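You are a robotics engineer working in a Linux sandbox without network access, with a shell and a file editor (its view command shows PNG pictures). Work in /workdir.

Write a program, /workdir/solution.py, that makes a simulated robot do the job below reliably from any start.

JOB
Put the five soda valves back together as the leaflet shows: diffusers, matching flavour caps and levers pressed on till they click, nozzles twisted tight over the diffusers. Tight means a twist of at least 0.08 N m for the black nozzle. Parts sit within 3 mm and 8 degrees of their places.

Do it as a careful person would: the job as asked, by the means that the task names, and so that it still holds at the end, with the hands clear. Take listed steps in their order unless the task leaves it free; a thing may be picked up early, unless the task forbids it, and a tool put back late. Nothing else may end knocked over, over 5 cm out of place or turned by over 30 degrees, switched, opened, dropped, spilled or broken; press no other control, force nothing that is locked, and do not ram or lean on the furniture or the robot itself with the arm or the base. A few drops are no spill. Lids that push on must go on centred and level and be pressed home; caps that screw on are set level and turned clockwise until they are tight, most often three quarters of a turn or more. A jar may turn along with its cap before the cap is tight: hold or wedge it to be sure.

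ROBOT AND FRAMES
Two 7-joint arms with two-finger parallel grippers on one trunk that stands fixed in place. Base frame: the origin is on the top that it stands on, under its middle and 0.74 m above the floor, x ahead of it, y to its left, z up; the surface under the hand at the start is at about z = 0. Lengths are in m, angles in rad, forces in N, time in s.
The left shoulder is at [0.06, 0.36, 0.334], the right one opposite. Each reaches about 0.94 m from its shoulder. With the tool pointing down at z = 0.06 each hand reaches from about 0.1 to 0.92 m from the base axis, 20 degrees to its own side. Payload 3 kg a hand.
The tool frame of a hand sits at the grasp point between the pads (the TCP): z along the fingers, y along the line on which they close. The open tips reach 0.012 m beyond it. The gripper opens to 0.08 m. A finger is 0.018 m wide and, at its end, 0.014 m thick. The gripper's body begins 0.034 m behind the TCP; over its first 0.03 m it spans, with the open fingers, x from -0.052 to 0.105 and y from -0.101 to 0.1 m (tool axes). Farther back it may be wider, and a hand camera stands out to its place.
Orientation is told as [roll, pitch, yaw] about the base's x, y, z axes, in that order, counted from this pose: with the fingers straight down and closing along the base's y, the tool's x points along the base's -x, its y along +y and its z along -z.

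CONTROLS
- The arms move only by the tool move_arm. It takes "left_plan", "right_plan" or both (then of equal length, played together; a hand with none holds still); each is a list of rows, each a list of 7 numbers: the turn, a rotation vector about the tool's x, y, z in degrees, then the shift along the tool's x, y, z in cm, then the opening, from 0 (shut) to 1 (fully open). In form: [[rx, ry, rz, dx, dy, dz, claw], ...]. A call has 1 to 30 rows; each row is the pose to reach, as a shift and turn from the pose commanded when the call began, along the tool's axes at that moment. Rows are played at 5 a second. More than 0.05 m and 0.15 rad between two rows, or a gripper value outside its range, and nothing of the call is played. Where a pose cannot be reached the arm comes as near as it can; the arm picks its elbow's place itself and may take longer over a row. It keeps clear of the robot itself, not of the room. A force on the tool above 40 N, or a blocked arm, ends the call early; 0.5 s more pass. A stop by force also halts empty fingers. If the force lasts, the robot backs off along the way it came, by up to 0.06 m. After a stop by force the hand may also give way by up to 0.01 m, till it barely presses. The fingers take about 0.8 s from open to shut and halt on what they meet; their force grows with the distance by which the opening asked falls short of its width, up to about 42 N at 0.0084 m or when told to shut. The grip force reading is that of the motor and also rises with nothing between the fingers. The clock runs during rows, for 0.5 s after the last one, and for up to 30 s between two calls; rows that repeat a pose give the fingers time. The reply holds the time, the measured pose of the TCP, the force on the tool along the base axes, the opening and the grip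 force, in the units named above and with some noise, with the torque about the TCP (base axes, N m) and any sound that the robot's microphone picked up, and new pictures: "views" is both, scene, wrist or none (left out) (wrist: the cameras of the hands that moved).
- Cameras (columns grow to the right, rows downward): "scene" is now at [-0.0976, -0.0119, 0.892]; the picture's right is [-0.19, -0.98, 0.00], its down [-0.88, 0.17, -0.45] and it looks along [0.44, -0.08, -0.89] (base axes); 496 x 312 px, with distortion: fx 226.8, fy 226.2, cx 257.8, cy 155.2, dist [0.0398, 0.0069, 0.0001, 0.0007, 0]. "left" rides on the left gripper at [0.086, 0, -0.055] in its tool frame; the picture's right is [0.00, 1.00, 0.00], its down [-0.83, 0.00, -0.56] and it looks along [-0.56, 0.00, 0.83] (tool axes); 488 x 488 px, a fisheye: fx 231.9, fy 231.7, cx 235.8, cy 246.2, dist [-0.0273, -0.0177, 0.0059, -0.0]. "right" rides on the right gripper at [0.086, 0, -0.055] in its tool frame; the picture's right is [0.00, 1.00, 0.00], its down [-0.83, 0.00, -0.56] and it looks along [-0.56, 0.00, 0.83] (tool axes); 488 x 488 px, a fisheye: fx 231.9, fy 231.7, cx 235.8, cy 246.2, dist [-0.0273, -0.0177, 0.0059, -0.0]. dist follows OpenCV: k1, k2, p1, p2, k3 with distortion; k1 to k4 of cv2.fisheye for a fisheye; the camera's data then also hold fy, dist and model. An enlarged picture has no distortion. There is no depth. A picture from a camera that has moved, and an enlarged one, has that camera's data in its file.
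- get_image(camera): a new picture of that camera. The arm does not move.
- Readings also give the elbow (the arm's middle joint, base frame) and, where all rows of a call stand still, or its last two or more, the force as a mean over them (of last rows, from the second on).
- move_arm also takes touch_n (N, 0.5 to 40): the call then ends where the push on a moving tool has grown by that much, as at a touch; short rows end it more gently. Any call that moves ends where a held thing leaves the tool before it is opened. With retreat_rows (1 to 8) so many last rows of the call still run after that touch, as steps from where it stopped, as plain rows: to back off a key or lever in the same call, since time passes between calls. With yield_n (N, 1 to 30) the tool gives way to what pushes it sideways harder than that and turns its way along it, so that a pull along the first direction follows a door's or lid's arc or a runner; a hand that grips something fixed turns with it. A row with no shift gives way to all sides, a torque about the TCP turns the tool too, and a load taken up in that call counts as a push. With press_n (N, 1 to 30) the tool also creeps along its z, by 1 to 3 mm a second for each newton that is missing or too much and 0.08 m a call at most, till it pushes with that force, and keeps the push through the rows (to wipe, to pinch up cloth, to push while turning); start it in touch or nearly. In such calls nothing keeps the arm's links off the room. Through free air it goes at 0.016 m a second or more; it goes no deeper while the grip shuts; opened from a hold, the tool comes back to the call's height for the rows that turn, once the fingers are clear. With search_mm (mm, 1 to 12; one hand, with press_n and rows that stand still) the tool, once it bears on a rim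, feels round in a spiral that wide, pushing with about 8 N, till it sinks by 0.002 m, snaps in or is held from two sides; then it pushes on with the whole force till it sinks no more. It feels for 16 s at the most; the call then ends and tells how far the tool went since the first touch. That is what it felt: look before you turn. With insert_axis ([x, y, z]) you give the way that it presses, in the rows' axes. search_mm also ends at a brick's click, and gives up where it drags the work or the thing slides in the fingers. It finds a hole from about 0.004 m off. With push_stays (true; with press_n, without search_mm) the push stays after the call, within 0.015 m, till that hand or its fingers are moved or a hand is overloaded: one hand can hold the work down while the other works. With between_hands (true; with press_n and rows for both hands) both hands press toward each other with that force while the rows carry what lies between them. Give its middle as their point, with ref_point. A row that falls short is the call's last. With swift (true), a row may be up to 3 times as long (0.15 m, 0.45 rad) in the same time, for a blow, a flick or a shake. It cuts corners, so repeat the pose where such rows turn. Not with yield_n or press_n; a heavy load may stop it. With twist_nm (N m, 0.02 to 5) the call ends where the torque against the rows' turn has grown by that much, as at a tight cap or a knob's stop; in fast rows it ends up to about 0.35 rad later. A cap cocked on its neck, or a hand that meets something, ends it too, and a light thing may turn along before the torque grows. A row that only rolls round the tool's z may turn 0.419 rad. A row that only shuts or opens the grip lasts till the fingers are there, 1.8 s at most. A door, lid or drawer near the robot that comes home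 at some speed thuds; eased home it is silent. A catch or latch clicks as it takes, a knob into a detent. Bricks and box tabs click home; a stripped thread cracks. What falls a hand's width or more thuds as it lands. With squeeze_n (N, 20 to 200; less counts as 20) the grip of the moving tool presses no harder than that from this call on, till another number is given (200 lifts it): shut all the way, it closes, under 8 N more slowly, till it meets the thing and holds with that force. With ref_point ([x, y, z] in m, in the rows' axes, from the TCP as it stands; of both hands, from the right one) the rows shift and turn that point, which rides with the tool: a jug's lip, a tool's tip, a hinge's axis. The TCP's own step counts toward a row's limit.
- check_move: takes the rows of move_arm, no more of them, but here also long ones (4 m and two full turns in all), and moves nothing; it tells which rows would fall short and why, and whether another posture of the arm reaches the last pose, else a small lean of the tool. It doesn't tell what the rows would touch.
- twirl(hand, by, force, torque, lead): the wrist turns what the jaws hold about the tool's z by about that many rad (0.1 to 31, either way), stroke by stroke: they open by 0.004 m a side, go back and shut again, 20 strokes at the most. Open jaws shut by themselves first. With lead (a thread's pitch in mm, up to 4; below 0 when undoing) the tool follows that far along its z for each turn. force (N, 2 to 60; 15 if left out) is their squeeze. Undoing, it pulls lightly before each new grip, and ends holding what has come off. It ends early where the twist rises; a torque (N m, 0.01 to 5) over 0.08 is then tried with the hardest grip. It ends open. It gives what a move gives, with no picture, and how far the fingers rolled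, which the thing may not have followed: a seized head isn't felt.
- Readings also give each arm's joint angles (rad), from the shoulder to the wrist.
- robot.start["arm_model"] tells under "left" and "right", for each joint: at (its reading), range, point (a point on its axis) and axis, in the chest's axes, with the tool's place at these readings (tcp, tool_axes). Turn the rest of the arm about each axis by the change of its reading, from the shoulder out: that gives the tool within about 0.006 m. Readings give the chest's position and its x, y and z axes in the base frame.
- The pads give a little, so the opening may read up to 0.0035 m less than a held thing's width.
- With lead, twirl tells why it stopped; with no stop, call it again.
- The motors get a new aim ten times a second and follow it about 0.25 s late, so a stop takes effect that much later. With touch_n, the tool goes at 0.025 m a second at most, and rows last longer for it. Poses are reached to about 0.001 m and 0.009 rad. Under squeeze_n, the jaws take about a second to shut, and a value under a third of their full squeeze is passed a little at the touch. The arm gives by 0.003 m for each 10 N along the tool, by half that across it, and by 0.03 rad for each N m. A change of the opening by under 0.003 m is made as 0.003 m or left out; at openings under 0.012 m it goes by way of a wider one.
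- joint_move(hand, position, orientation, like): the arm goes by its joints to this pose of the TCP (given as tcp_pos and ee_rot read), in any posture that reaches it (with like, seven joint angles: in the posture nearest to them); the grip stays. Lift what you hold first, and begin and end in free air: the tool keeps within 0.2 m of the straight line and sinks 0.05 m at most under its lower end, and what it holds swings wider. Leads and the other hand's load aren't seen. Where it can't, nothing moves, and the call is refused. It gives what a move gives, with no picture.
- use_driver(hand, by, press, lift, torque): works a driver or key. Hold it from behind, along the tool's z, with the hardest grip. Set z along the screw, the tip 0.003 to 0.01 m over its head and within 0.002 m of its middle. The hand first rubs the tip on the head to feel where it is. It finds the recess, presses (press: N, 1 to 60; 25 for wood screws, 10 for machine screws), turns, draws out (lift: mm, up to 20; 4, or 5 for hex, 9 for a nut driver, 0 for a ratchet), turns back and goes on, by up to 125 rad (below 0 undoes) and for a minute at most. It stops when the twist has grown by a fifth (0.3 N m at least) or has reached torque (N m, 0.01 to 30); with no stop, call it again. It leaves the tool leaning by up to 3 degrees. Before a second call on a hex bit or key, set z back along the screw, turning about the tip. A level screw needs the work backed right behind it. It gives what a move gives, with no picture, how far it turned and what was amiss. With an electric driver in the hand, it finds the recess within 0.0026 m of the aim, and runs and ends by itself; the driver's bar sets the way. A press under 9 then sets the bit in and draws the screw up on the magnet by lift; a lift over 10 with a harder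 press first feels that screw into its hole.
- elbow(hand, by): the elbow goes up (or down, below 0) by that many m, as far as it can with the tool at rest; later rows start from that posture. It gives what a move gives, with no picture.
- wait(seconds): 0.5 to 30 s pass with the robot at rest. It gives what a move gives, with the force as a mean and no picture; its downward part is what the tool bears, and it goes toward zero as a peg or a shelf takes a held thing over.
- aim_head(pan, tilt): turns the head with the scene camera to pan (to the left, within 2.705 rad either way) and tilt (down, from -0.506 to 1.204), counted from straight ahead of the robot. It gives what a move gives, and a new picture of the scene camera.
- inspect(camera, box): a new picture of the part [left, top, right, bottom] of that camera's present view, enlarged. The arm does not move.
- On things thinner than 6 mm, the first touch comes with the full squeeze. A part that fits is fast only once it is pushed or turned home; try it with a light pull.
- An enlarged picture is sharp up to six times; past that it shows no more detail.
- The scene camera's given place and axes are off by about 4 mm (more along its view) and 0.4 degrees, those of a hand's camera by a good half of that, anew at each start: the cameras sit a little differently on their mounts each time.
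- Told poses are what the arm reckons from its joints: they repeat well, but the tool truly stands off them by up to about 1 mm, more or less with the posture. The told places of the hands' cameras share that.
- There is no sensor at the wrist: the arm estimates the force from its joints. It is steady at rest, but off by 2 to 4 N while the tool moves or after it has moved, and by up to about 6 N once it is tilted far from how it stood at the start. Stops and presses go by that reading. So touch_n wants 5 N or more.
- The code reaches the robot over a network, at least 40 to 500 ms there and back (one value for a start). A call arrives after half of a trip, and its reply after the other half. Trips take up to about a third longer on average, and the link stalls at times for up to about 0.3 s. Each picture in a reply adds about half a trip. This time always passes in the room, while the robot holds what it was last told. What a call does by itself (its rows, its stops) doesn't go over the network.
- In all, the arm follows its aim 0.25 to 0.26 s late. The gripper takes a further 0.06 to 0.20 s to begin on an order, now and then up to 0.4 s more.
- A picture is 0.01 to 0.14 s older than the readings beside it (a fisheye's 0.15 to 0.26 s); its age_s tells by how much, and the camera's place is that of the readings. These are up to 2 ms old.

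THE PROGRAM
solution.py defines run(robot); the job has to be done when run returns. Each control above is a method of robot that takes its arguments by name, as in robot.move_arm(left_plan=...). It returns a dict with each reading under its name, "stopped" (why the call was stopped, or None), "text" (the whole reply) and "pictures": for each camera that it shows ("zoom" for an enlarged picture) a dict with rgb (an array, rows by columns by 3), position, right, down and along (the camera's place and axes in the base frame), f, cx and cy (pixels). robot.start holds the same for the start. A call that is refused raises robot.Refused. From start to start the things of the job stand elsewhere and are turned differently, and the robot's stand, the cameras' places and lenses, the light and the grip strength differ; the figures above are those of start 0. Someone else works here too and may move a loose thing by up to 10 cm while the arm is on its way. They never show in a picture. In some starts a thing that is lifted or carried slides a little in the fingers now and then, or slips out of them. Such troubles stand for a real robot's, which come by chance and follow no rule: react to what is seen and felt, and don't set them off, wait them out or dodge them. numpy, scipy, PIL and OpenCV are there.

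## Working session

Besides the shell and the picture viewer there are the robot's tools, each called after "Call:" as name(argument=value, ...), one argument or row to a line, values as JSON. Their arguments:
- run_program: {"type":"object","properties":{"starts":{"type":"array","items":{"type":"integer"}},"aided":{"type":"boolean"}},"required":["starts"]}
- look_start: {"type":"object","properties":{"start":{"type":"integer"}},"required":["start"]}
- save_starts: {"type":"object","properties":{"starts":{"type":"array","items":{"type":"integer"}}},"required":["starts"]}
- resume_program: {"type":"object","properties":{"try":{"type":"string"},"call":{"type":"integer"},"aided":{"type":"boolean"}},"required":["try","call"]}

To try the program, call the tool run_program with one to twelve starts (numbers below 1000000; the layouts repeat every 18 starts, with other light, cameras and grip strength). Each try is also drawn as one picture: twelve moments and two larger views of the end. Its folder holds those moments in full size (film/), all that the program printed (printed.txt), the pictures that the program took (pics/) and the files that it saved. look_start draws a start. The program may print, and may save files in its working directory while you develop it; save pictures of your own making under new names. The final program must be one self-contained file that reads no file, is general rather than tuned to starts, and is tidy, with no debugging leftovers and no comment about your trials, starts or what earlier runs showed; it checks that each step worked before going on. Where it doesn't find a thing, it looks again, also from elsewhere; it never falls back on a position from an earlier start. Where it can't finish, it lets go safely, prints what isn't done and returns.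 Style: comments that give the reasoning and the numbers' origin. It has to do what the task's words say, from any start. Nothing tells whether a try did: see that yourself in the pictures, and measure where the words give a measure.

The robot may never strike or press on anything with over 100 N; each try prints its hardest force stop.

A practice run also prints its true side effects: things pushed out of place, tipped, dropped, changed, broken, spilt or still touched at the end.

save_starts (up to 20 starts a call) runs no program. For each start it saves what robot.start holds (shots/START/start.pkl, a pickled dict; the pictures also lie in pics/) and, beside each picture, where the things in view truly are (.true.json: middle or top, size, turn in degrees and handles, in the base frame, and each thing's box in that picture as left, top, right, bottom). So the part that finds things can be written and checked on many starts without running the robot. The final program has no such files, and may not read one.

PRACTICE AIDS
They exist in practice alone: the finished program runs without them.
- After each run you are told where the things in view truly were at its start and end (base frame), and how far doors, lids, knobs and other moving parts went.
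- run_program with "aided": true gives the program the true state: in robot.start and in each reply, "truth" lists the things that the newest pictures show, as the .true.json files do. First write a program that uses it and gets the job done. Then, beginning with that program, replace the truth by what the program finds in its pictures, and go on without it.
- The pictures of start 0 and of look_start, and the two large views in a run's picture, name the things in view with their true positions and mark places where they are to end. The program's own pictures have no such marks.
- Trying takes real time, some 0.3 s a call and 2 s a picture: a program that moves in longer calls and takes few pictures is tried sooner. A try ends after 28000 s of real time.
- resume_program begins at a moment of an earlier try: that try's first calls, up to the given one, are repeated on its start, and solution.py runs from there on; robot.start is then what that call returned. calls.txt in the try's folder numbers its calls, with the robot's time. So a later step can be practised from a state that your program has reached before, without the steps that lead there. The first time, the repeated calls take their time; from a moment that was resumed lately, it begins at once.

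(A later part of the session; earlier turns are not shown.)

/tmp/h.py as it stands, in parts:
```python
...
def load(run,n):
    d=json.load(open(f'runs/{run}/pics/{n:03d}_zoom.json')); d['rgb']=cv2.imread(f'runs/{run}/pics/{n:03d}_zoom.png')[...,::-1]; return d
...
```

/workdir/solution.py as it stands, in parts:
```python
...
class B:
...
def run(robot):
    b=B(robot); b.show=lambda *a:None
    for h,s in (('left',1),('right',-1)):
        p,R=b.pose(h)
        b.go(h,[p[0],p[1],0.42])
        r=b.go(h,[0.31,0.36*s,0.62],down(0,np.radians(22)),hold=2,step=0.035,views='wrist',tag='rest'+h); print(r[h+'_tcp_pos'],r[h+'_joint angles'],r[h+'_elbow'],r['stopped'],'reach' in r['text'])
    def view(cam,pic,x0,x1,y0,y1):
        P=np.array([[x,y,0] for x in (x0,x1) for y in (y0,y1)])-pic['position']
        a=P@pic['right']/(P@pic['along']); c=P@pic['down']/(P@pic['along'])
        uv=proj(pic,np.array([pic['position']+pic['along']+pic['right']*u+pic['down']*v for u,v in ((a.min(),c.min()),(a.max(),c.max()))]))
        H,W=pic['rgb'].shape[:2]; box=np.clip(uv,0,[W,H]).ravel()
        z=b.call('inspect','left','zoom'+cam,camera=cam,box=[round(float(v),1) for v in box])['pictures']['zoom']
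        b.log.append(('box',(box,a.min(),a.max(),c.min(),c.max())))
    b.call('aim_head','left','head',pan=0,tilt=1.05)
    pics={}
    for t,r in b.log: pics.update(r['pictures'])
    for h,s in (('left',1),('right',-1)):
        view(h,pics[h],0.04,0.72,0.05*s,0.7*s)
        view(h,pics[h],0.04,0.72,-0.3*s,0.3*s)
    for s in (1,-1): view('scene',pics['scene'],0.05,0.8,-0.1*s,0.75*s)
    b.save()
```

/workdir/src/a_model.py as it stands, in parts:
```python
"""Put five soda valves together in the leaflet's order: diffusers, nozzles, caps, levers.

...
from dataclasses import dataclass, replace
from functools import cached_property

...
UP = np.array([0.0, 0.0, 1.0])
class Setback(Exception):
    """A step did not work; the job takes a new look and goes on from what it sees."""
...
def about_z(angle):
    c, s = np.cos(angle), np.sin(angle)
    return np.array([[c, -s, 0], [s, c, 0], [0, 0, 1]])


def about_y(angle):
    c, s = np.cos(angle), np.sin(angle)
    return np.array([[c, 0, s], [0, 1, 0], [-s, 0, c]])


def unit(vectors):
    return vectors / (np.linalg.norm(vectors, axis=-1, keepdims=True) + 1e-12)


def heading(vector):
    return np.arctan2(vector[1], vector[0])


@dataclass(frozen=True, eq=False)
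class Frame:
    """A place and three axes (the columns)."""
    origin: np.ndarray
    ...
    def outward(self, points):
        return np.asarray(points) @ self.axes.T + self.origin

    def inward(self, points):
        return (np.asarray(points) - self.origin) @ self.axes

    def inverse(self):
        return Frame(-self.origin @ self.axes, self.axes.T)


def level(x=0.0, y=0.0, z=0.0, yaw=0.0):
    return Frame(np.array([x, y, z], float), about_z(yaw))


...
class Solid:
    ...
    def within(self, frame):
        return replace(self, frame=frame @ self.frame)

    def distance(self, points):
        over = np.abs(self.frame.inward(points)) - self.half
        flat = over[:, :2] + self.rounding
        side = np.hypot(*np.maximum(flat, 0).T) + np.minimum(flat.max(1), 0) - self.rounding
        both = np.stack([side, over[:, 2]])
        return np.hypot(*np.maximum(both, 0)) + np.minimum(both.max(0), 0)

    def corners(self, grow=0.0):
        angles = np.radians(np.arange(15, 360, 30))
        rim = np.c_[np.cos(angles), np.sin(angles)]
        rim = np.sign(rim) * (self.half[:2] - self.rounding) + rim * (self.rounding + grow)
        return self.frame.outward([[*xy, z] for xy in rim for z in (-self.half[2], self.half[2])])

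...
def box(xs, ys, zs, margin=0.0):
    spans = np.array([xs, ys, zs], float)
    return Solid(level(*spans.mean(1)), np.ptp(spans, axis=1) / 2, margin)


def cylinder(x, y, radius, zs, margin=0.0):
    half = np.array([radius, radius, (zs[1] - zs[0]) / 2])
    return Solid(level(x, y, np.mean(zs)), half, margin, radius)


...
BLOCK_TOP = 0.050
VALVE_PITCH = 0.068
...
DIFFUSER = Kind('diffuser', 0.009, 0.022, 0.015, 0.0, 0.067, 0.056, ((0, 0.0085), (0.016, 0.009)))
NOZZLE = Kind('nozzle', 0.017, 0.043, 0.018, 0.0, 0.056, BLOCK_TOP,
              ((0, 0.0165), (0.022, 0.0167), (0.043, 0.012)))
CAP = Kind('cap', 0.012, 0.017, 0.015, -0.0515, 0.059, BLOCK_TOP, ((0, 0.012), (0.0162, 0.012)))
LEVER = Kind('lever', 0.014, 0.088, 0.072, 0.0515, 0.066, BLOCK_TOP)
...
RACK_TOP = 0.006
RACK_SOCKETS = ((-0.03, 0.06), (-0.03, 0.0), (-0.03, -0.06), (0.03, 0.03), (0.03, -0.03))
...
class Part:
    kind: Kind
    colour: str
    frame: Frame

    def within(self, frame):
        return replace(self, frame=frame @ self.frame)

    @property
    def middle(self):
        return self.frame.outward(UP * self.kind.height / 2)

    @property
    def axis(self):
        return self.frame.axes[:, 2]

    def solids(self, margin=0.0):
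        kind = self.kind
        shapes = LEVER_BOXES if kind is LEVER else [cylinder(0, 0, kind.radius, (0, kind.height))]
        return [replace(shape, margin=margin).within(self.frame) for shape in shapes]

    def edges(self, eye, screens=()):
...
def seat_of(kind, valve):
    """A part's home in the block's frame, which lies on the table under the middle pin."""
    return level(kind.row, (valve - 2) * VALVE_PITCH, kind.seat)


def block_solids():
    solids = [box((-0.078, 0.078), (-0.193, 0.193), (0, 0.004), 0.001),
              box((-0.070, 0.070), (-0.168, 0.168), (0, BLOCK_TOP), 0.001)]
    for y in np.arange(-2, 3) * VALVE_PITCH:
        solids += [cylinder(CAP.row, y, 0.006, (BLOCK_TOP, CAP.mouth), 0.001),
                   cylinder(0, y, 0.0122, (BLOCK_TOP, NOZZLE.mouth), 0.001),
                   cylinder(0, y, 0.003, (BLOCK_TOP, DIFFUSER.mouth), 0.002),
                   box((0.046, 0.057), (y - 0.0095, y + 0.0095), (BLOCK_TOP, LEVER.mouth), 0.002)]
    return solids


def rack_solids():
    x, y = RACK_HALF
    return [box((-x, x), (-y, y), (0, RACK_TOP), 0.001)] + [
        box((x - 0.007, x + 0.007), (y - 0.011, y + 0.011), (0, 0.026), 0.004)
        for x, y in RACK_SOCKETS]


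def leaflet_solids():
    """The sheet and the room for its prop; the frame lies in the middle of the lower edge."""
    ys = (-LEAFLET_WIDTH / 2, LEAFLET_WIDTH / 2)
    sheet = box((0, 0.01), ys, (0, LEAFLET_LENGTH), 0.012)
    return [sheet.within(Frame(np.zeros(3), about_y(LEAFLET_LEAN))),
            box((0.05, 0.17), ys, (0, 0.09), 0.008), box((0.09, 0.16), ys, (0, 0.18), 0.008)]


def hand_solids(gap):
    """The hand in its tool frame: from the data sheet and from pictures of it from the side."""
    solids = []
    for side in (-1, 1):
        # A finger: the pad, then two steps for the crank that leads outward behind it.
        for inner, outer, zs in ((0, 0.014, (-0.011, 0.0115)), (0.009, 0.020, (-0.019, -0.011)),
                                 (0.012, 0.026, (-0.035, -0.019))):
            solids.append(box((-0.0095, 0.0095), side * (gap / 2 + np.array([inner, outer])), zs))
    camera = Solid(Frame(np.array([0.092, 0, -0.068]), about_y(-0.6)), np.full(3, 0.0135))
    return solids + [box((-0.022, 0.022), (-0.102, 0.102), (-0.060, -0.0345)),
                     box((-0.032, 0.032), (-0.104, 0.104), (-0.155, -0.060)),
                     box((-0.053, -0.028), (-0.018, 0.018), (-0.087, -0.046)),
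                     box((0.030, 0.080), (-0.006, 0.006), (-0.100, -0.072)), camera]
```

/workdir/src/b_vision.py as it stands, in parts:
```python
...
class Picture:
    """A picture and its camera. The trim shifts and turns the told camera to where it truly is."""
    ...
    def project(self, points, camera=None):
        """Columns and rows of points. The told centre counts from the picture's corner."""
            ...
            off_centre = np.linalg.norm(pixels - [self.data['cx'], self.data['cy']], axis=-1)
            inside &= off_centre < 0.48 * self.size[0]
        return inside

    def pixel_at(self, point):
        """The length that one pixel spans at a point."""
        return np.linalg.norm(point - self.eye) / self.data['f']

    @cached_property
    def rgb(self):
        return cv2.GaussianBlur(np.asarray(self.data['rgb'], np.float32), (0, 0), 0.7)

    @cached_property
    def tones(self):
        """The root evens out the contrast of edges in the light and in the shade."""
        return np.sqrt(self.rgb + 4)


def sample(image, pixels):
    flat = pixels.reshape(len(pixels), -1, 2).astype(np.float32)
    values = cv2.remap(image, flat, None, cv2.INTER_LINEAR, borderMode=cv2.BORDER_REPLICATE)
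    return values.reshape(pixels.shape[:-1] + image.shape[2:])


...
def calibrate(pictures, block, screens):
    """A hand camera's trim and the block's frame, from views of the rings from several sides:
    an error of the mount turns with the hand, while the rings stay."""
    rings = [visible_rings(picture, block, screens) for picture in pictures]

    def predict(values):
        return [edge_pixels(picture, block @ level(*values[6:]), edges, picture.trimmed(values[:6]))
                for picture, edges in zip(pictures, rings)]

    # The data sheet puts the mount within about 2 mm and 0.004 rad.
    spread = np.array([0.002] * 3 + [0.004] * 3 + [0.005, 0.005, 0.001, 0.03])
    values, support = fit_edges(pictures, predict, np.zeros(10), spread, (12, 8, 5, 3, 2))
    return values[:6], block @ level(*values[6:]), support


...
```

```bash
cd /workdir && cat > src/c_arm.py <<'E'

# ----------------------------------------------------------------------------------- the arms

FULL_GAP = 0.08
ROW_SHIFT, ROW_TURN = 0.04, 0.135       # a little under what one row may hold
# Link lengths from the arm model: shoulder to elbow, elbow to wrist, and the wrist's place
# behind the TCP and beside the tool's axis.
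UPPER_ARM, FOREARM, WRIST_BACK, WRIST_ASIDE = 0.3266, 0.3928, 0.207, 0.088
# Between shoulder and wrist the elbow's range leaves 0.213 to 0.705; some of it is kept in hand.
WRIST_NEAREST, WRIST_FARTHEST = 0.217, 0.698


def tool_axes(yaw, pitch=0.0):
    """Fingers down. A pitch above 0 tilts them toward the camera's side and lifts the camera."""
    return about_z(yaw) @ np.diag([-1.0, 1.0, -1.0]) @ about_y(pitch)


def raised(frame, height):
    return level(z=height) @ frame


def backed(tool, length):
    return tool @ level(z=-length)


def turn_of(axes):
    return Rotation.from_matrix(axes).as_rotvec()


def rows_needed(start, end):
    step = start.inverse() @ end
    return max(np.linalg.norm(step.origin) / ROW_SHIFT, np.linalg.norm(turn_of(step.axes)) / ROW_TURN)


def shares(count):
    return np.linspace(0, 1, int(count) + 2)[1:]


class Arm:
    def __init__(self, robot, name):
        self.robot, self.name = robot, name
        self.side = 1 if name == 'left' else -1
        self.shoulder = np.add(robot.start['chest position'], robot.start['arm_model'][name]['point'][0])
        # From here its camera sees its half of the table, and the other arm passes underneath.
        self.rest = Frame(self.shoulder + [0.25, 0, 0.286], tool_axes(0, np.radians(22)))
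        self.reading = robot.start
        self.opening = FULL_GAP
        self.trim = np.zeros(6)
        self.load = None        # the part in the fingers, in the tool's frame

    @property
    def tool(self):
        turn = Rotation.from_euler('xyz', self.reading[f'{self.name}_ee_rot']).as_matrix()
        return Frame(np.array(self.reading[f'{self.name}_tcp_pos']), turn @ tool_axes(0))

    @property
    def gap(self):
        return self.reading[f'{self.name}_finger_gap']

    @property
    def held(self):
        return self.load.within(self.tool)

    @property
    def resting(self):
        return np.linalg.norm(self.tool.origin - self.rest.origin) < 0.01

    # Where it can go

    def joints(self, tool):
        """Elbow, wrist, and the last joint's angle off the middle of its range; elbow up."""
        flange, z = backed(tool, WRIST_BACK).origin, tool.axes[:, 2]
        forearm = flange - self.shoulder
        for _ in range(3):
            # The wrist stands off the tool's axis on the side from which the forearm comes.
            ahead = unit(forearm - (forearm @ z) * z)
            wrist = flange - WRIST_ASIDE * ahead
            length, out = np.linalg.norm(wrist - self.shoulder), unit(wrist - self.shoulder)
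            along = (UPPER_ARM ** 2 - FOREARM ** 2 + length ** 2) / (2 * length)
            above = np.sqrt(max(UPPER_ARM ** 2 - along ** 2, 0))
            elbow = self.shoulder + along * out + above * unit(UP - out[2] * out)
            forearm = flange - elbow
        roll = heading(tool.axes.T @ ahead * [-1, 1, 1]) - self.side * np.pi / 4
        return elbow, wrist, wrapped(roll)

    def reaches(self, tool):
        _, wrist, roll = self.joints(tool)
        # The last joint ends at 2.86 either way.
        return WRIST_NEAREST < np.linalg.norm(wrist - self.shoulder) < WRIST_FARTHEST and abs(roll) < 2.55

    def polar(self, tool):
        """Bearing and distance of the flange from the shoulder, height, roll and pitch. A straight
        way in these terms goes round the shoulder and never over the end of the last joint."""
        out = backed(tool, WRIST_BACK).origin - self.shoulder
        roll = wrapped(heading(tool.axes[:, 1]) - np.pi / 2 - heading(out) + self.side * np.pi / 4)
        pitch = np.arctan2(tool.axes[2, 0], -tool.axes[2, 2])
        return np.array([heading(out), np.hypot(*out[:2]), tool.origin[2], roll, pitch])

    def from_polar(self, bearing, distance, height, roll, pitch):
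        axes = tool_axes(bearing + roll - self.side * np.pi / 4, pitch)
        x, y, _ = self.shoulder + about_z(bearing) @ [distance, 0, 0] + WRIST_BACK * axes[:, 2]
        return Frame(np.array([x, y, height]), axes)

    def ways(self, goal):
        """Ways up, across and down to a pose, the lowest first. The hand turns on the way across
        or, where there is no room for that, before or after it."""
        start, end = self.polar(self.tool), self.polar(goal)
        for height, turn in itertools.product((0.0, 0.13, 0.17, 0.24, 0.33, 0.42), range(3)):
            lowest = [-np.inf, WRIST_NEAREST + WRIST_ASIDE + 0.002, height, -np.inf, -np.inf]
            up, down = np.maximum(start, lowest), np.maximum(end, lowest)
            middle = (up, np.r_[up[:3], down[3:]], np.r_[down[:3], up[3:]])[turn]
            way = []
            for a, b in itertools.pairwise((start, up, middle, down, end)):
                quarters = [self.from_polar(*p) for p in np.linspace(a, b, 5)]
                count = 4 * max(itertools.starmap(rows_needed, itertools.pairwise(quarters)))
                way += [self.from_polar(*a + s * (b - a)) for s in shares(count) if count > 1e-3]
            yield way + [goal]

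    def rows(self, start, way):
        rows, last = [], np.zeros(3)
        for pose in way:
            step = start.inverse() @ pose
            turn = turn_of(step.axes)
            # Past half a turn the rotation vector has to grow on instead of flipping over.
            last = min(turn, turn - 2 * np.pi * unit(turn), key=lambda t: np.linalg.norm(t - last))
            rows.append(np.r_[np.degrees(last), 100 * step.origin, self.opening / FULL_GAP].tolist())
        return {f'{self.name}_plan': rows}

    def accepts(self, way):
        """The robot's own verdict, which also knows its body and the other arm."""
        thinned = way[::-(len(way) // 30 + 1)][::-1]
        try:
            return 'fall short' not in self.robot.check_move(**self.rows(self.tool, thinned))['text']
        except self.robot.Refused:
            return False

    # Moving

    def call(self, control, **arguments):
        try:
            self.reading = control(**arguments)
        except self.robot.Refused as refusal:
            raise Setback(f'the {self.name} arm refused: {refusal}') from refusal
        return self.reading

    def play(self, start, way, **options):
        reply = self.call(self.robot.move_arm, **self.rows(start, way), **options)
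        if self.load and self.gap < 0.002:
            lost, self.load = self.load, None
            raise Setback(f'the {lost.name} slipped out of the fingers')
        return reply

    def follow(self, way, **options):
        """Play a way. Two rows at rest end it, so that the reading is where the next one begins."""
        start, way = self.tool, way + 2 * way[-1:]
        for first in range(0, len(way), 30):
            piece = way[first:first + 30]
            reply = self.play(start, piece, **options)
            if reply['stopped']:
                raise Setback(reply['stopped'])
            start = piece[-1]
            if np.linalg.norm(self.tool.origin - start.origin) > 0.01:
                raise Setback(f'the {self.name} arm fell short')

    def move(self, goal, **options):
        """Go straight to a pose."""
        start = self.tool
        step = start.inverse() @ goal
        self.follow([start @ Frame(s * step.origin, Rotation.from_rotvec(s * turn_of(step.axes)).as_matrix())
                     for s in shares(rows_needed(start, goal))], **options)

    def settle(self, goal):
        """One move ends up to about 1 mm off; moving by what is left gets nearer."""
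        for _ in range(4):
            self.move(goal)
            if np.hypot(*(self.tool.origin - goal.origin)[:2]) < 0.0003:
                break

    def set_fingers(self, opening):
        self.opening = opening
        self.play(self.tool, [self.tool])

    def press(self, force, rows=4, **options):
        """Push straight down, however the hand is tilted."""
        down = (-self.tool.axes[2]).tolist()
        return self.play(self.tool, rows * [self.tool], press_n=force, insert_axis=down, **options)

    # Looking

    def picture(self, data):
        # The pads give, so the fingers stand a little wider than the reading says.
        hand = [solid.within(self.tool) for solid in hand_solids(self.gap + 0.001)]
        return Picture(data, self.trim, hand[:HAND_IN_VIEW])

    def look(self):
        return self.picture(self.robot.get_image(camera=self.name)['pictures'][self.name])

    def enlarge(self, wide, points):
        """An enlarged picture of the part of the present view that holds these points."""
        return self.picture(enlarged(self.robot, self.name, wide, points))
E
python - <<'E'
import re
p='/workdir/src/a_model.py'; s=open(p).read()
s=s.replace('''def heading(vector):
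    return np.arctan2(vector[1], vector[0])
''','''def heading(vector):
    return np.arctan2(vector[1], vector[0])


def wrapped(angle):
    return (angle + np.pi) % (2 * np.pi) - np.pi
''')
s=s.replace('''    @property
    def middle(self):''','''    @property
    def name(self):
        return f'{self.colour} {self.kind.name}'

    @property
    def middle(self):''')
s=s.replace('''    def corners(self, grow=0.0):''','''    @cached_property
    def bounds(self):
        corners = self.frame.outward(np.array(list(itertools.product((-1, 1), repeat=3))) * self.half)
        return corners.min(0), corners.max(0)

    def corners(self, grow=0.0):''')
s=s.replace('''def hand_solids(gap):''','''HAND_IN_VIEW = 7        # so many of the hand's solids show in its own camera


def hand_solids(gap):''')
s=s.replace("from functools import cached_property","from functools import cache, cached_property")
s=s.replace("cylinder(0, y, 0.003, (BLOCK_TOP, DIFFUSER.mouth), 0.002)","cylinder(0, y, 0.003, (BLOCK_TOP, DIFFUSER.mouth), 0.003)")
open(p,'w').write(s)
p='/workdir/src/b_vision.py'; s=open(p).read()
s=s.replace('''def sample(image, pixels):''','''def enlarged(robot, camera, wide, points):
    """The data of a new, enlarged picture of the points. The box's corners become its corners."""
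    rays = wide.camera.inward(points)
    rays /= np.maximum(rays[:, 2:], 0.01)
    corners = wide.project(wide.camera.outward([rays.min(0), rays.max(0)]))
    frame = np.clip(corners + 0.5, 0, wide.size).round(1)
    try:
        return robot.inspect(camera=camera, box=frame.ravel().tolist())['pictures']['zoom']
    except robot.Refused as refusal:
        raise Setback(f'out of the view of the {camera} camera: {refusal}') from refusal


def sample(image, pixels):''')
s=s.replace("spread = np.array([0.002] * 3 + [0.004] * 3","spread = np.array([0.002, 0.002, 0.004] + [0.004] * 3")
open(p,'w').write(s)
E
python - <<'E'
import json,glob
for i in range(18):
    T={}
    for f in glob.glob(f'/workdir/shots/{i}/pics/*.true.json'):
        for t in json.load(open(f))['things']: T[(t['name'],tuple(t['centre']))]=t
    print(i,len(T),[(t['centre'],t['yaw']) for t in T.values() if 'lever' in t['name']])
E
```

```text
0 16 [([0.425, -0.405, 0.05], -90.0)]
1 16 [([0.425, -0.405, 0.05], -90.0), ([0.425, -0.465, 0.05], -90.0)]
2 16 [([0.375, -0.155, 0.05], -90.0)]
3 16 [([0.425, -0.305, 0.05], -90.0), ([0.425, -0.365, 0.05], -90.0), ([0.425, -0.425, 0.05], -90.0)]
4 16 [([0.425, -0.405, 0.05], -90.0)]
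5 16 [([0.425, -0.405, 0.05], -90.0), ([0.425, -0.465, 0.05], -90.0), ([0.425, -0.525, 0.05], -90.0), ([0.485, -0.435, 0.05], -90.0)]
6 16 [([0.425, -0.305, 0.05], -90.0), ([0.425, -0.365, 0.05], -90.0)]
7 16 [([0.425, -0.305, 0.05], -90.0)]
8 16 [([0.425, -0.305, 0.05], -90.0)]
9 16 [([0.425, -0.305, 0.05], -90.0)]
10 16 [([0.425, -0.205, 0.05], -90.0), ([0.425, -0.265, 0.05], -90.0)]
11 16 [([0.425, -0.205, 0.05], -90.0)]
12 16 [([0.425, -0.405, 0.05], -90.0), ([0.425, -0.465, 0.05], -90.0)]
13 16 [([0.425, -0.205, 0.05], -90.0), ([0.425, -0.265, 0.05], -90.0)]
14 16 [([0.375, -0.505, 0.05], -90.0), ([0.375, -0.565, 0.05], -90.0)]
15 16 [([0.425, -0.305, 0.05], -90.0)]
16 16 [([0.425, -0.305, 0.05], -90.0), ([0.425, -0.365, 0.05], -90.0)]
17 16 [([0.375, -0.255, 0.05], -90.0)]
```

```bash
cd /workdir && cat > src/d_plan.py <<'E'

# ----------------------------------------------------------------------------------- planning

LIFT = 0.03             # frees a part from its pin or socket; the rack's, at 0.02, are the deepest
TIP_CLEARANCE = 0.003
PITCHES = np.radians([0, 15, 30, 48])


class Scene:
    """What stands where."""

    def __init__(self, table, block, rack, leaflet):
        self.table, self.block, self.rack, self.leaflet = table, block, rack, leaflet
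        self.flavours = []      # of the valves
        self.loose = []
        self.fitted = {}        # by kind and valve

    def seat(self, kind, valve):
        return self.block @ seat_of(kind, valve)

    def open_valves(self, kind):
        return [valve for valve in range(5) if (kind, valve) not in self.fitted]

    def fixtures(self):
        placed = ((self.block, block_solids()), (self.rack, rack_solids()),
                  (self.leaflet, leaflet_solids()), (level(), robot_solids()))
        return ([solid.within(frame) for frame, solids in placed for solid in solids]
                + [solid for part in self.fitted.values() for solid in part.solids(0.002)])

    def things(self, without=None):
        return self.fixtures() + [
            solid for part in self.loose if part is not without for solid in part.solids(0.004)]

    def obstacles(self, without=None):
        """The things, the table, and walls: what stands beyond the table's rim is not known."""
        (_, right), (back, left) = self.table
        wide = (-2, 2)
        return self.things(without) + [
            box(wide, wide, (-1, 0), 0.001), box((back, 2), wide, wide, 0.01),
            box(wide, (left, 2), wide, 0.01), box(wide, (-2, right), wide, 0.01)]


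@cache
def hand_skin(gap):
    """Points all over the hand, closer together on its smaller solids."""
    return np.vstack([solid.skin(np.clip(0.5 * solid.half.min(), 0.005, 0.012))
                      for solid in hand_solids(gap)])


def crowding(arm, tool, gap, obstacles, load=None):
    """How near a pose comes to the obstacles: 0 in the open, infinite if it cannot be taken."""
    if not arm.reaches(tool):
        return np.inf
    carried = [solid.corners() for solid in load.solids()] if load else []
    skin = tool.outward(np.vstack([hand_skin(round(gap, 3)), *carried]))
    elbow, wrist, _ = arm.joints(tool)
    # Balls of 0.065 cover the housings of the wrist and the forearm.
    balls = np.vstack([tool.outward(np.outer([-0.16, -0.21, -0.26], UP)), np.linspace(wrist, elbow, 8)])
    points, radii = np.vstack([skin, balls]), np.repeat([0, 0.065], [len(skin), len(balls)])
    low, high = (points - radii[:, None]).min(0) - 0.03, (points + radii[:, None]).max(0) + 0.03
    bottoms, total = points[:, 2] - radii - 0.03, 0.0
    for solid in obstacles:
        if (solid.bounds[0] < high).all() and (solid.bounds[1] > low).all():
            near = bottoms < solid.bounds[1][2]
            room = (solid.distance(points[near]) - radii[near]).min() - solid.margin
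            if room < 0:
                return np.inf
            total += np.exp(-room / 0.005)
    return total


def hover(tool):
    """Where the hand comes from and leaves to. From there its camera has the part in full view."""
    return backed(raised(tool, LIFT), 0.035)


def turned(tool, centre, count):
    """A pose swung round an upright axis in equal steps."""
    return [level(*centre, yaw) @ level(*-centre) @ tool
            for yaw in np.linspace(0, 2 * np.pi, count, endpoint=False)]


def ranked(arm, tools, gap, obstacles):
    """The poses that the arm can take and leave, the best first, and the cost of the best.
    Other things being equal, the camera stays on the robot's side, where the rings are."""
    costs = np.array([crowding(arm, tool, gap, obstacles) + 0.1 * tool.axes[0, 0] for tool in tools])
    for k in np.flatnonzero(costs < np.inf):
        costs[k] += crowding(arm, hover(tools[k]), gap, obstacles)
        if not arm.reaches(raised(tools[k], LIFT)):
            costs[k] = np.inf
    return [tools[k] for k in costs.argsort() if costs[k] < np.inf], costs.min()


def grips(part, pitch):
    """Lists of poses to grip a part in. Those of one list all hold it in the same way."""
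    point = part.frame.outward(UP * part.kind.grip)
    # A pitched finger dips with the corner of its tip.
    dip = -hand_solids(0)[0].within(Frame(np.zeros(3), tool_axes(0, pitch))).bounds[0][2]
    point[2] = max(point[2], part.bottom + dip + TIP_CLEARANCE)
    if part.kind is not LEVER:
        return [turned(Frame(point, tool_axes(0, pitch)), point, 24)]
    yaw = heading(part.frame.axes[:, 0])
    return [[tool] for tool in turned(Frame(point, tool_axes(yaw, pitch)), point, 2)]


def placings(load, target):
    """The poses that put a held part there. A lever stays the way round that it was in the rack."""
    return turned(target @ load.frame.inverse(), target.origin, 1 if load.kind is LEVER else 24)


def grip_opening(load):
    return load.width + 0.014


def release_opening(load):
    return load.width + 0.008


@dataclass
class Transfer:
    cost: float
    arm: Arm
    part: Part
    grips: list
    target: Frame
    valve: int | None = None


def transfers(scene, arms, part, pitch, targets):
    """All ways to bring a part straight to one of the targets, which are listed by valve."""
    obstacles = scene.obstacles(without=part)
    for arm, tools in itertools.product(arms, grips(part, pitch)):
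        load = part.within(tools[0].inverse())
        tools, grip_cost = ranked(arm, tools, grip_opening(load), obstacles)
        for valve, target in targets.items() if tools else ():
            places, cost = ranked(arm, placings(load, target), release_opening(load), obstacles)
            if places:
                yield Transfer(grip_cost + cost, arm, part, tools, target, valve)


def free_spots(scene, arms, part):
    """Places on the table with room all round, the roomiest first; one in the reach of both
    hands comes before one that only one hand reaches."""
    (_, right), (back, left) = scene.table
    points = np.array(list(itertools.product(np.arange(0.1, back, 0.03), np.arange(right, left, 0.03), [0.05])))
    room = np.min([solid.distance(points - 0.04 * UP) for solid in scene.obstacles(without=part)
                   if solid.bounds[1][2] > 0], axis=0)
    hands = np.array([sum(arm.reaches(Frame(point + 0.07 * UP, tool_axes(0))) for arm in arms)
                      for point in points])
    order = np.argsort(-np.minimum(room, 0.15) - 0.05 * hands)
    return [level(*points[k, :2]) for k in order if hands[k] and room[k] > 0.05]


def plan(scene, arms, kind):
    """The next transfer: a part straight to its seat, with the hand as upright as can be;
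    failing that, a part to a spot on the table from which it can go on."""
    def seats(part):
        return {valve: scene.seat(kind, valve) for valve in scene.open_valves(kind)
                if kind is not CAP or scene.flavours[valve] == part.colour}

    parts = [part for part in scene.loose if part.kind is kind and seats(part)]
    for pitch in PITCHES:
        found = [t for part in parts for t in transfers(scene, arms, part, pitch, seats(part))]
        if found:
            # The valve that the fewest parts can get to is served before they are used up.
            return min(found, key=lambda t: (len({o.part for o in found if o.valve == t.valve}), t.cost))
    for part, pitch in itertools.product(parts, PITCHES) if kind is not LEVER else ():
        for spot in free_spots(scene, arms, part)[:12]:
            moved = replace(part, frame=spot)
            step = min(transfers(scene, arms, part, pitch, {None: spot}), key=lambda t: t.cost, default=None)
            if step and any(transfers(scene, arms, moved, 0.0, seats(part))):
                return step
    return None
E
python - <<'E'
p='/workdir/src/a_model.py'; s=open(p).read()
s=s.replace('''    def solids(self, margin=0.0):
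        kind''','''    @property
    def bottom(self):
        return self.corners()[:, 2].min()

    @property
    def width(self):
        """Along y, which in the tool's frame is the line on which the fingers close."""
        return np.ptp(self.corners()[:, 1]) if self.kind is LEVER else 2 * self.kind.radius

    def corners(self):
        return np.vstack([solid.corners() for solid in self.solids()])

    def solids(self, margin=0.0):
        kind''')
s=s.replace("(valve - 2) * VALVE_PITCH, kind.seat)","(valve - 2) * VALVE_PITCH, kind.seat, np.pi / 2)")
s=s.replace('''HAND_IN_VIEW = 7''','''def robot_solids():
    """The feet of the arms and the head's post, which stand on the table too."""
    solids = [cylinder(0, 0, 0.06, (0, 0.15), 0.005), cylinder(0, 0, 0.04, (0, 0.55), 0.005)]
    for y in (-0.36, 0.36):
        solids += [cylinder(0.05, y, 0.09, (0, 0.14)), cylinder(0.06, y, 0.065, (0, 0.40))]
    return solids


HAND_IN_VIEW = 7''')
open(p,'w').write(s)
E
cat > /tmp/p.py <<'E'
exec(open('/workdir/tools/dev.py').read())
import json
class R: pass
def scene_of(i):
    T={}
    for f in glob.glob(f'/workdir/shots/{i}/pics/*.true.json'):
        for t in json.load(open(f))['things']: T[(t['name'],tuple(t['centre']))]=t
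    lv=[t['centre'] for t in T.values() if 'lever' in t['name']][0]
    rack=level(lv[0]+0.03,lv[1]-0.06); block=rack@level(-0.09,0.335); bx,by=block.origin[:2]
    sc=Scene((np.array([0,by-0.66]),np.array([bx+0.43,by+0.64])),block,rack,block@level(0.205,0.03))
    sc.flavours=['red','green','blue','orange','brown']
    K={'diffuser':DIFFUSER,'nozzle':NOZZLE,'cap':CAP}
    sc.loose=[Part(K[t['name'].split()[-1]],t['name'].split()[0],level(*t['centre'][:2])) for t in T.values() if 'lever' not in t['name']]
    sc.loose+=[Part(LEVER,'black',rack@level(*xy,RACK_TOP,np.pi/2)) for xy in RACK_SOCKETS]
    r=R(); r.start=pickle.load(open(f'shots/{i}/start.pkl','rb'))
    return sc,[Arm(r,h) for h in('left','right')]
def sim(i):
    sc,arms=scene_of(i); t0=time.time(); o=[]; n=len(sc.loose)
    for kind in (DIFFUSER,NOZZLE,CAP,LEVER):
        while sc.open_valves(kind):
            t=plan(sc,arms,kind)
            if not t: o.append('FAIL '+kind.name+str([p.middle[:2].round(3) for p in sc.loose if p.kind is kind])); break
            pitch=round(np.degrees(t.arm.polar(t.grips[0])[4]))
            if pitch or t.valve is None or len(t.grips)<3 and kind is not LEVER: o.append(f'{t.part.name}{t.part.middle[:2].round(2)} {t.arm.name[0]} p{pitch} v{t.valve} n{len(t.grips)}')
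            sc.loose.remove(t.part); q=replace(t.part,frame=t.target)
            if t.valve is None: sc.loose.append(q)
            else: sc.fitted[kind,t.valve]=q
    return i,n,round(time.time()-t0),o
if __name__=='__main__':
    from multiprocessing import Pool
    sc,arms=scene_of(0)
    for a in arms: print(a.joints(a.tool),a.reading[a.name+'_elbow'],a.reading[a.name+'_joint angles'],a.polar(a.tool),a.reaches(a.rest),np.linalg.norm(a.joints(a.rest)[1]-a.shoulder),len(hand_skin(0.03)))
    for r in Pool(os.cpu_count()).imap(sim,range(18)): print(r,flush=True)
E
nproc; OMP_NUM_THREADS=1 python /tmp/p.py
```

```text
2
(array([0.16016791, 0.2982597 , 0.63876074]), array([0.48221255, 0.09951548, 0.5335    ]), np.float64(-1.3393199471900288)) [0.162, 0.301, 0.6389] [0.436, 0.115, 0.122, 1.939, -0.016, 1.089, 0.564] [-0.55292178  0.58437565  0.3265      1.33931995  0.        ] True 0.567012493178005 2534
(array([ 0.04406637, -0.35476883,  0.660382  ]), array([ 0.39628112, -0.4673971 ,  0.5279    ]), np.float64(0.47590242442585673)) [0.0449, -0.3529, 0.66] [-0.326, -0.305, 0.017, 2.433, 0.005, 1.016, -0.314] [-0.30949574  0.44126574  0.3209     -0.47590242  0.        ] True 0.567012493178005 2534
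(0, 20, 20, ['FAIL diffuser[array([ 0.278, -0.041])]', 'orange cap[ 0.51 -0.32] r p0 v3 n1', 'green cap[ 0.25 -0.22] l p0 v1 n2', 'blue cap[ 0.34 -0.35] l p0 v2 n2', 'brown cap[ 0.27 -0.47] r p15 v4 n3', 'red cap[ 0.36 -0.48] r p30 vNone n5'])
(1, 19, 13, ['white diffuser[ 0.5  -0.11] l p0 v0 n1', 'white diffuser[0.56 0.14] r p15 v2 n1', 'white diffuser[ 0.28 -0.02] l p15 v3 n1', 'FAIL diffuser[]', 'red cap[ 0.25 -0.17] l p0 v0 n1', 'brown cap[ 0.5  -0.17] r p0 v4 n1', 'orange cap[ 0.33 -0.45] r p15 v3 n3', 'blue cap[ 0.27 -0.45] r p30 v2 n10'])
(2, 20, 10, ['white diffuser[0.21 0.56] l p15 v1 n4', 'white diffuser[0.22 0.48] l p30 v3 n6', 'black nozzle[0.42 0.25] r p15 v3 n4', 'red cap[0.44 0.06] l p0 v0 n2', 'blue cap[ 0.12 -0.22] l p15 v2 n1'])
(3, 18, 13, ['FAIL diffuser[]', 'black nozzle[ 0.47 -0.02] l p0 v2 n1', 'red cap[ 0.31 -0.24] l p0 v0 n1', 'blue cap[ 0.52 -0.26] l p0 v2 n2', 'green cap[ 0.38 -0.4 ] r p30 v1 n4', 'brown cap[ 0.65 -0.27] r p48 v4 n4'])
(4, 20, 20, ['FAIL diffuser[array([0.64 , 0.085])]', 'black nozzle[ 0.47 -0.12] l p15 v2 n3', 'black nozzle[ 0.11 -0.09] r p15 v1 n1', 'blue cap[ 0.26 -0.14] l p0 v2 n1', 'red cap[ 0.22 -0.41] l p15 v0 n1', 'green cap[ 0.27 -0.46] r p30 v1 n10'])
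(5, 17, 13, ['FAIL diffuser[]', 'black nozzle[ 0.51 -0.17] l p0 v1 n1', 'FAIL cap[array([ 0.437, -0.357])]'])
(6, 19, 16, ['white diffuser[0.53 0.22] l p0 v3 n2', 'black nozzle[0.47 0.03] l p15 v3 n3', 'brown cap[ 0.37 -0.32] r p30 v4 n5', 'FAIL cap[]'])
(7, 20, 15, ['white diffuser[0.51 0.11] l p0 v0 n2', 'white diffuser[ 0.25 -0.02] l p0 v2 n2', 'white diffuser[0.27 0.12] l p0 v3 n1', 'FAIL diffuser[array([0.183, 0.333])]', 'green cap[ 0.55 -0.34] r p0 v1 n1', 'blue cap[ 0.48 -0.16] l p15 v2 n5', 'orange cap[ 0.27 -0.19] l p15 v3 n3'])
(8, 20, 14, ['white diffuser[0.31 0.39] l p15 v3 n7', 'white diffuser[0.47 0.12] l p15 v1 n3', 'red cap[ 0.25 -0.07] l p15 v0 n3', 'blue cap[ 0.1  -0.23] r p48 v2 n3'])
(9, 20, 14, ['white diffuser[0.3  0.45] l p15 v2 n7', 'white diffuser[0.28 0.51] l p30 v1 n2', 'white diffuser[0.59 0.24] l p30 v3 n1', 'black nozzle[0.1  0.12] l p30 v1 n2', 'blue cap[ 0.52 -0.27] r p0 v2 n1', 'green cap[ 0.46 -0.21] l p15 v1 n1', 'FAIL cap[array([ 0.406, -0.252])]'])
(10, 19, 18, ['white diffuser[0.29 0.44] l p15 v2 n3', 'FAIL diffuser[array([0.546, 0.152])]', 'brown cap[ 0.5  -0.02] r p0 v4 n1'])
(11, 20, 13, ['white diffuser[0.51 0.11] r p0 v3 n1', 'white diffuser[0.38 0.28] l p0 v1 n1', 'black nozzle[0.5  0.03] r p0 v1 n1', 'black nozzle[0.23 0.43] l p30 v3 n2', 'blue cap[ 0.37 -0.15] r p0 v2 n2', 'orange cap[ 0.12 -0.18] l p15 v3 n2', 'red cap[ 0.54 -0.26] r p30 v0 n5'])
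(12, 19, 17, ['white diffuser[0.41 0.08] l p0 v2 n1', 'white diffuser[0.54 0.05] r p30 v3 n1', 'black nozzle[ 0.27 -0.06] l p0 v3 n1', 'FAIL nozzle[array([0.651, 0.14 ])]', 'blue cap[ 0.27 -0.31] l p0 v2 n1', 'brown cap[ 0.3  -0.46] r p15 v4 n8', 'red cap[ 0.5  -0.57] r p15 v0 n1', 'FAIL cap[]'])
(13, 19, 9, ['white diffuser[0.29 0.41] r p15 v1 n4', 'white diffuser[0.54 0.29] l p30 v3 n2', 'black nozzle[0.47 0.1 ] l p0 v2 n1', 'black nozzle[0.46 0.22] r p15 v1 n1', 'FAIL nozzle[]', 'green cap[ 0.23 -0.41] l p15 v1 n1', 'orange cap[ 0.16 -0.28] r p48 v3 n6'])
(14, 19, 20, ['white diffuser[ 0.48 -0.  ] l p0 v1 n1', 'FAIL diffuser[]', 'red cap[ 0.45 -0.28] l p0 v0 n1', 'blue cap[ 0.55 -0.56] r p0 vNone n17', 'green cap[ 0.25 -0.67] r p0 vNone n19', 'FAIL cap[array([ 0.206, -0.329])]'])
(15, 20, 14, ['white diffuser[0.18 0.38] l p48 v1 n5', 'orange cap[0.49 0.02] l p0 v3 n2', 'green cap[ 0.5  -0.46] r p30 v1 n5'])
(16, 19, 11, ['white diffuser[0.26 0.07] r p0 v0 n2', 'white diffuser[0.51 0.04] l p0 v2 n1', 'white diffuser[0.31 0.47] l p15 v3 n4', 'FAIL diffuser[]', 'black nozzle[0.27 0.41] r p15 v3 n4', 'blue cap[ 0.56 -0.35] r p0 v2 n2', 'brown cap[ 0.48 -0.15] l p0 v4 n2', 'red cap[ 0.46 -0.03] l p30 v0 n3'])
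(17, 20, 16, ['white diffuser[0.21 0.03] l p0 v1 n1', 'white diffuser[0.35 0.41] l p15 v3 n9', 'black nozzle[0.27 0.42] r p15 v3 n3', 'green cap[ 0.28 -0.42] r p15 v1 n1', 'brown cap[ 0.09 -0.06] r p30 v4 n1', 'red cap[ 0.05 -0.21] r p48 vNone n1'])
```

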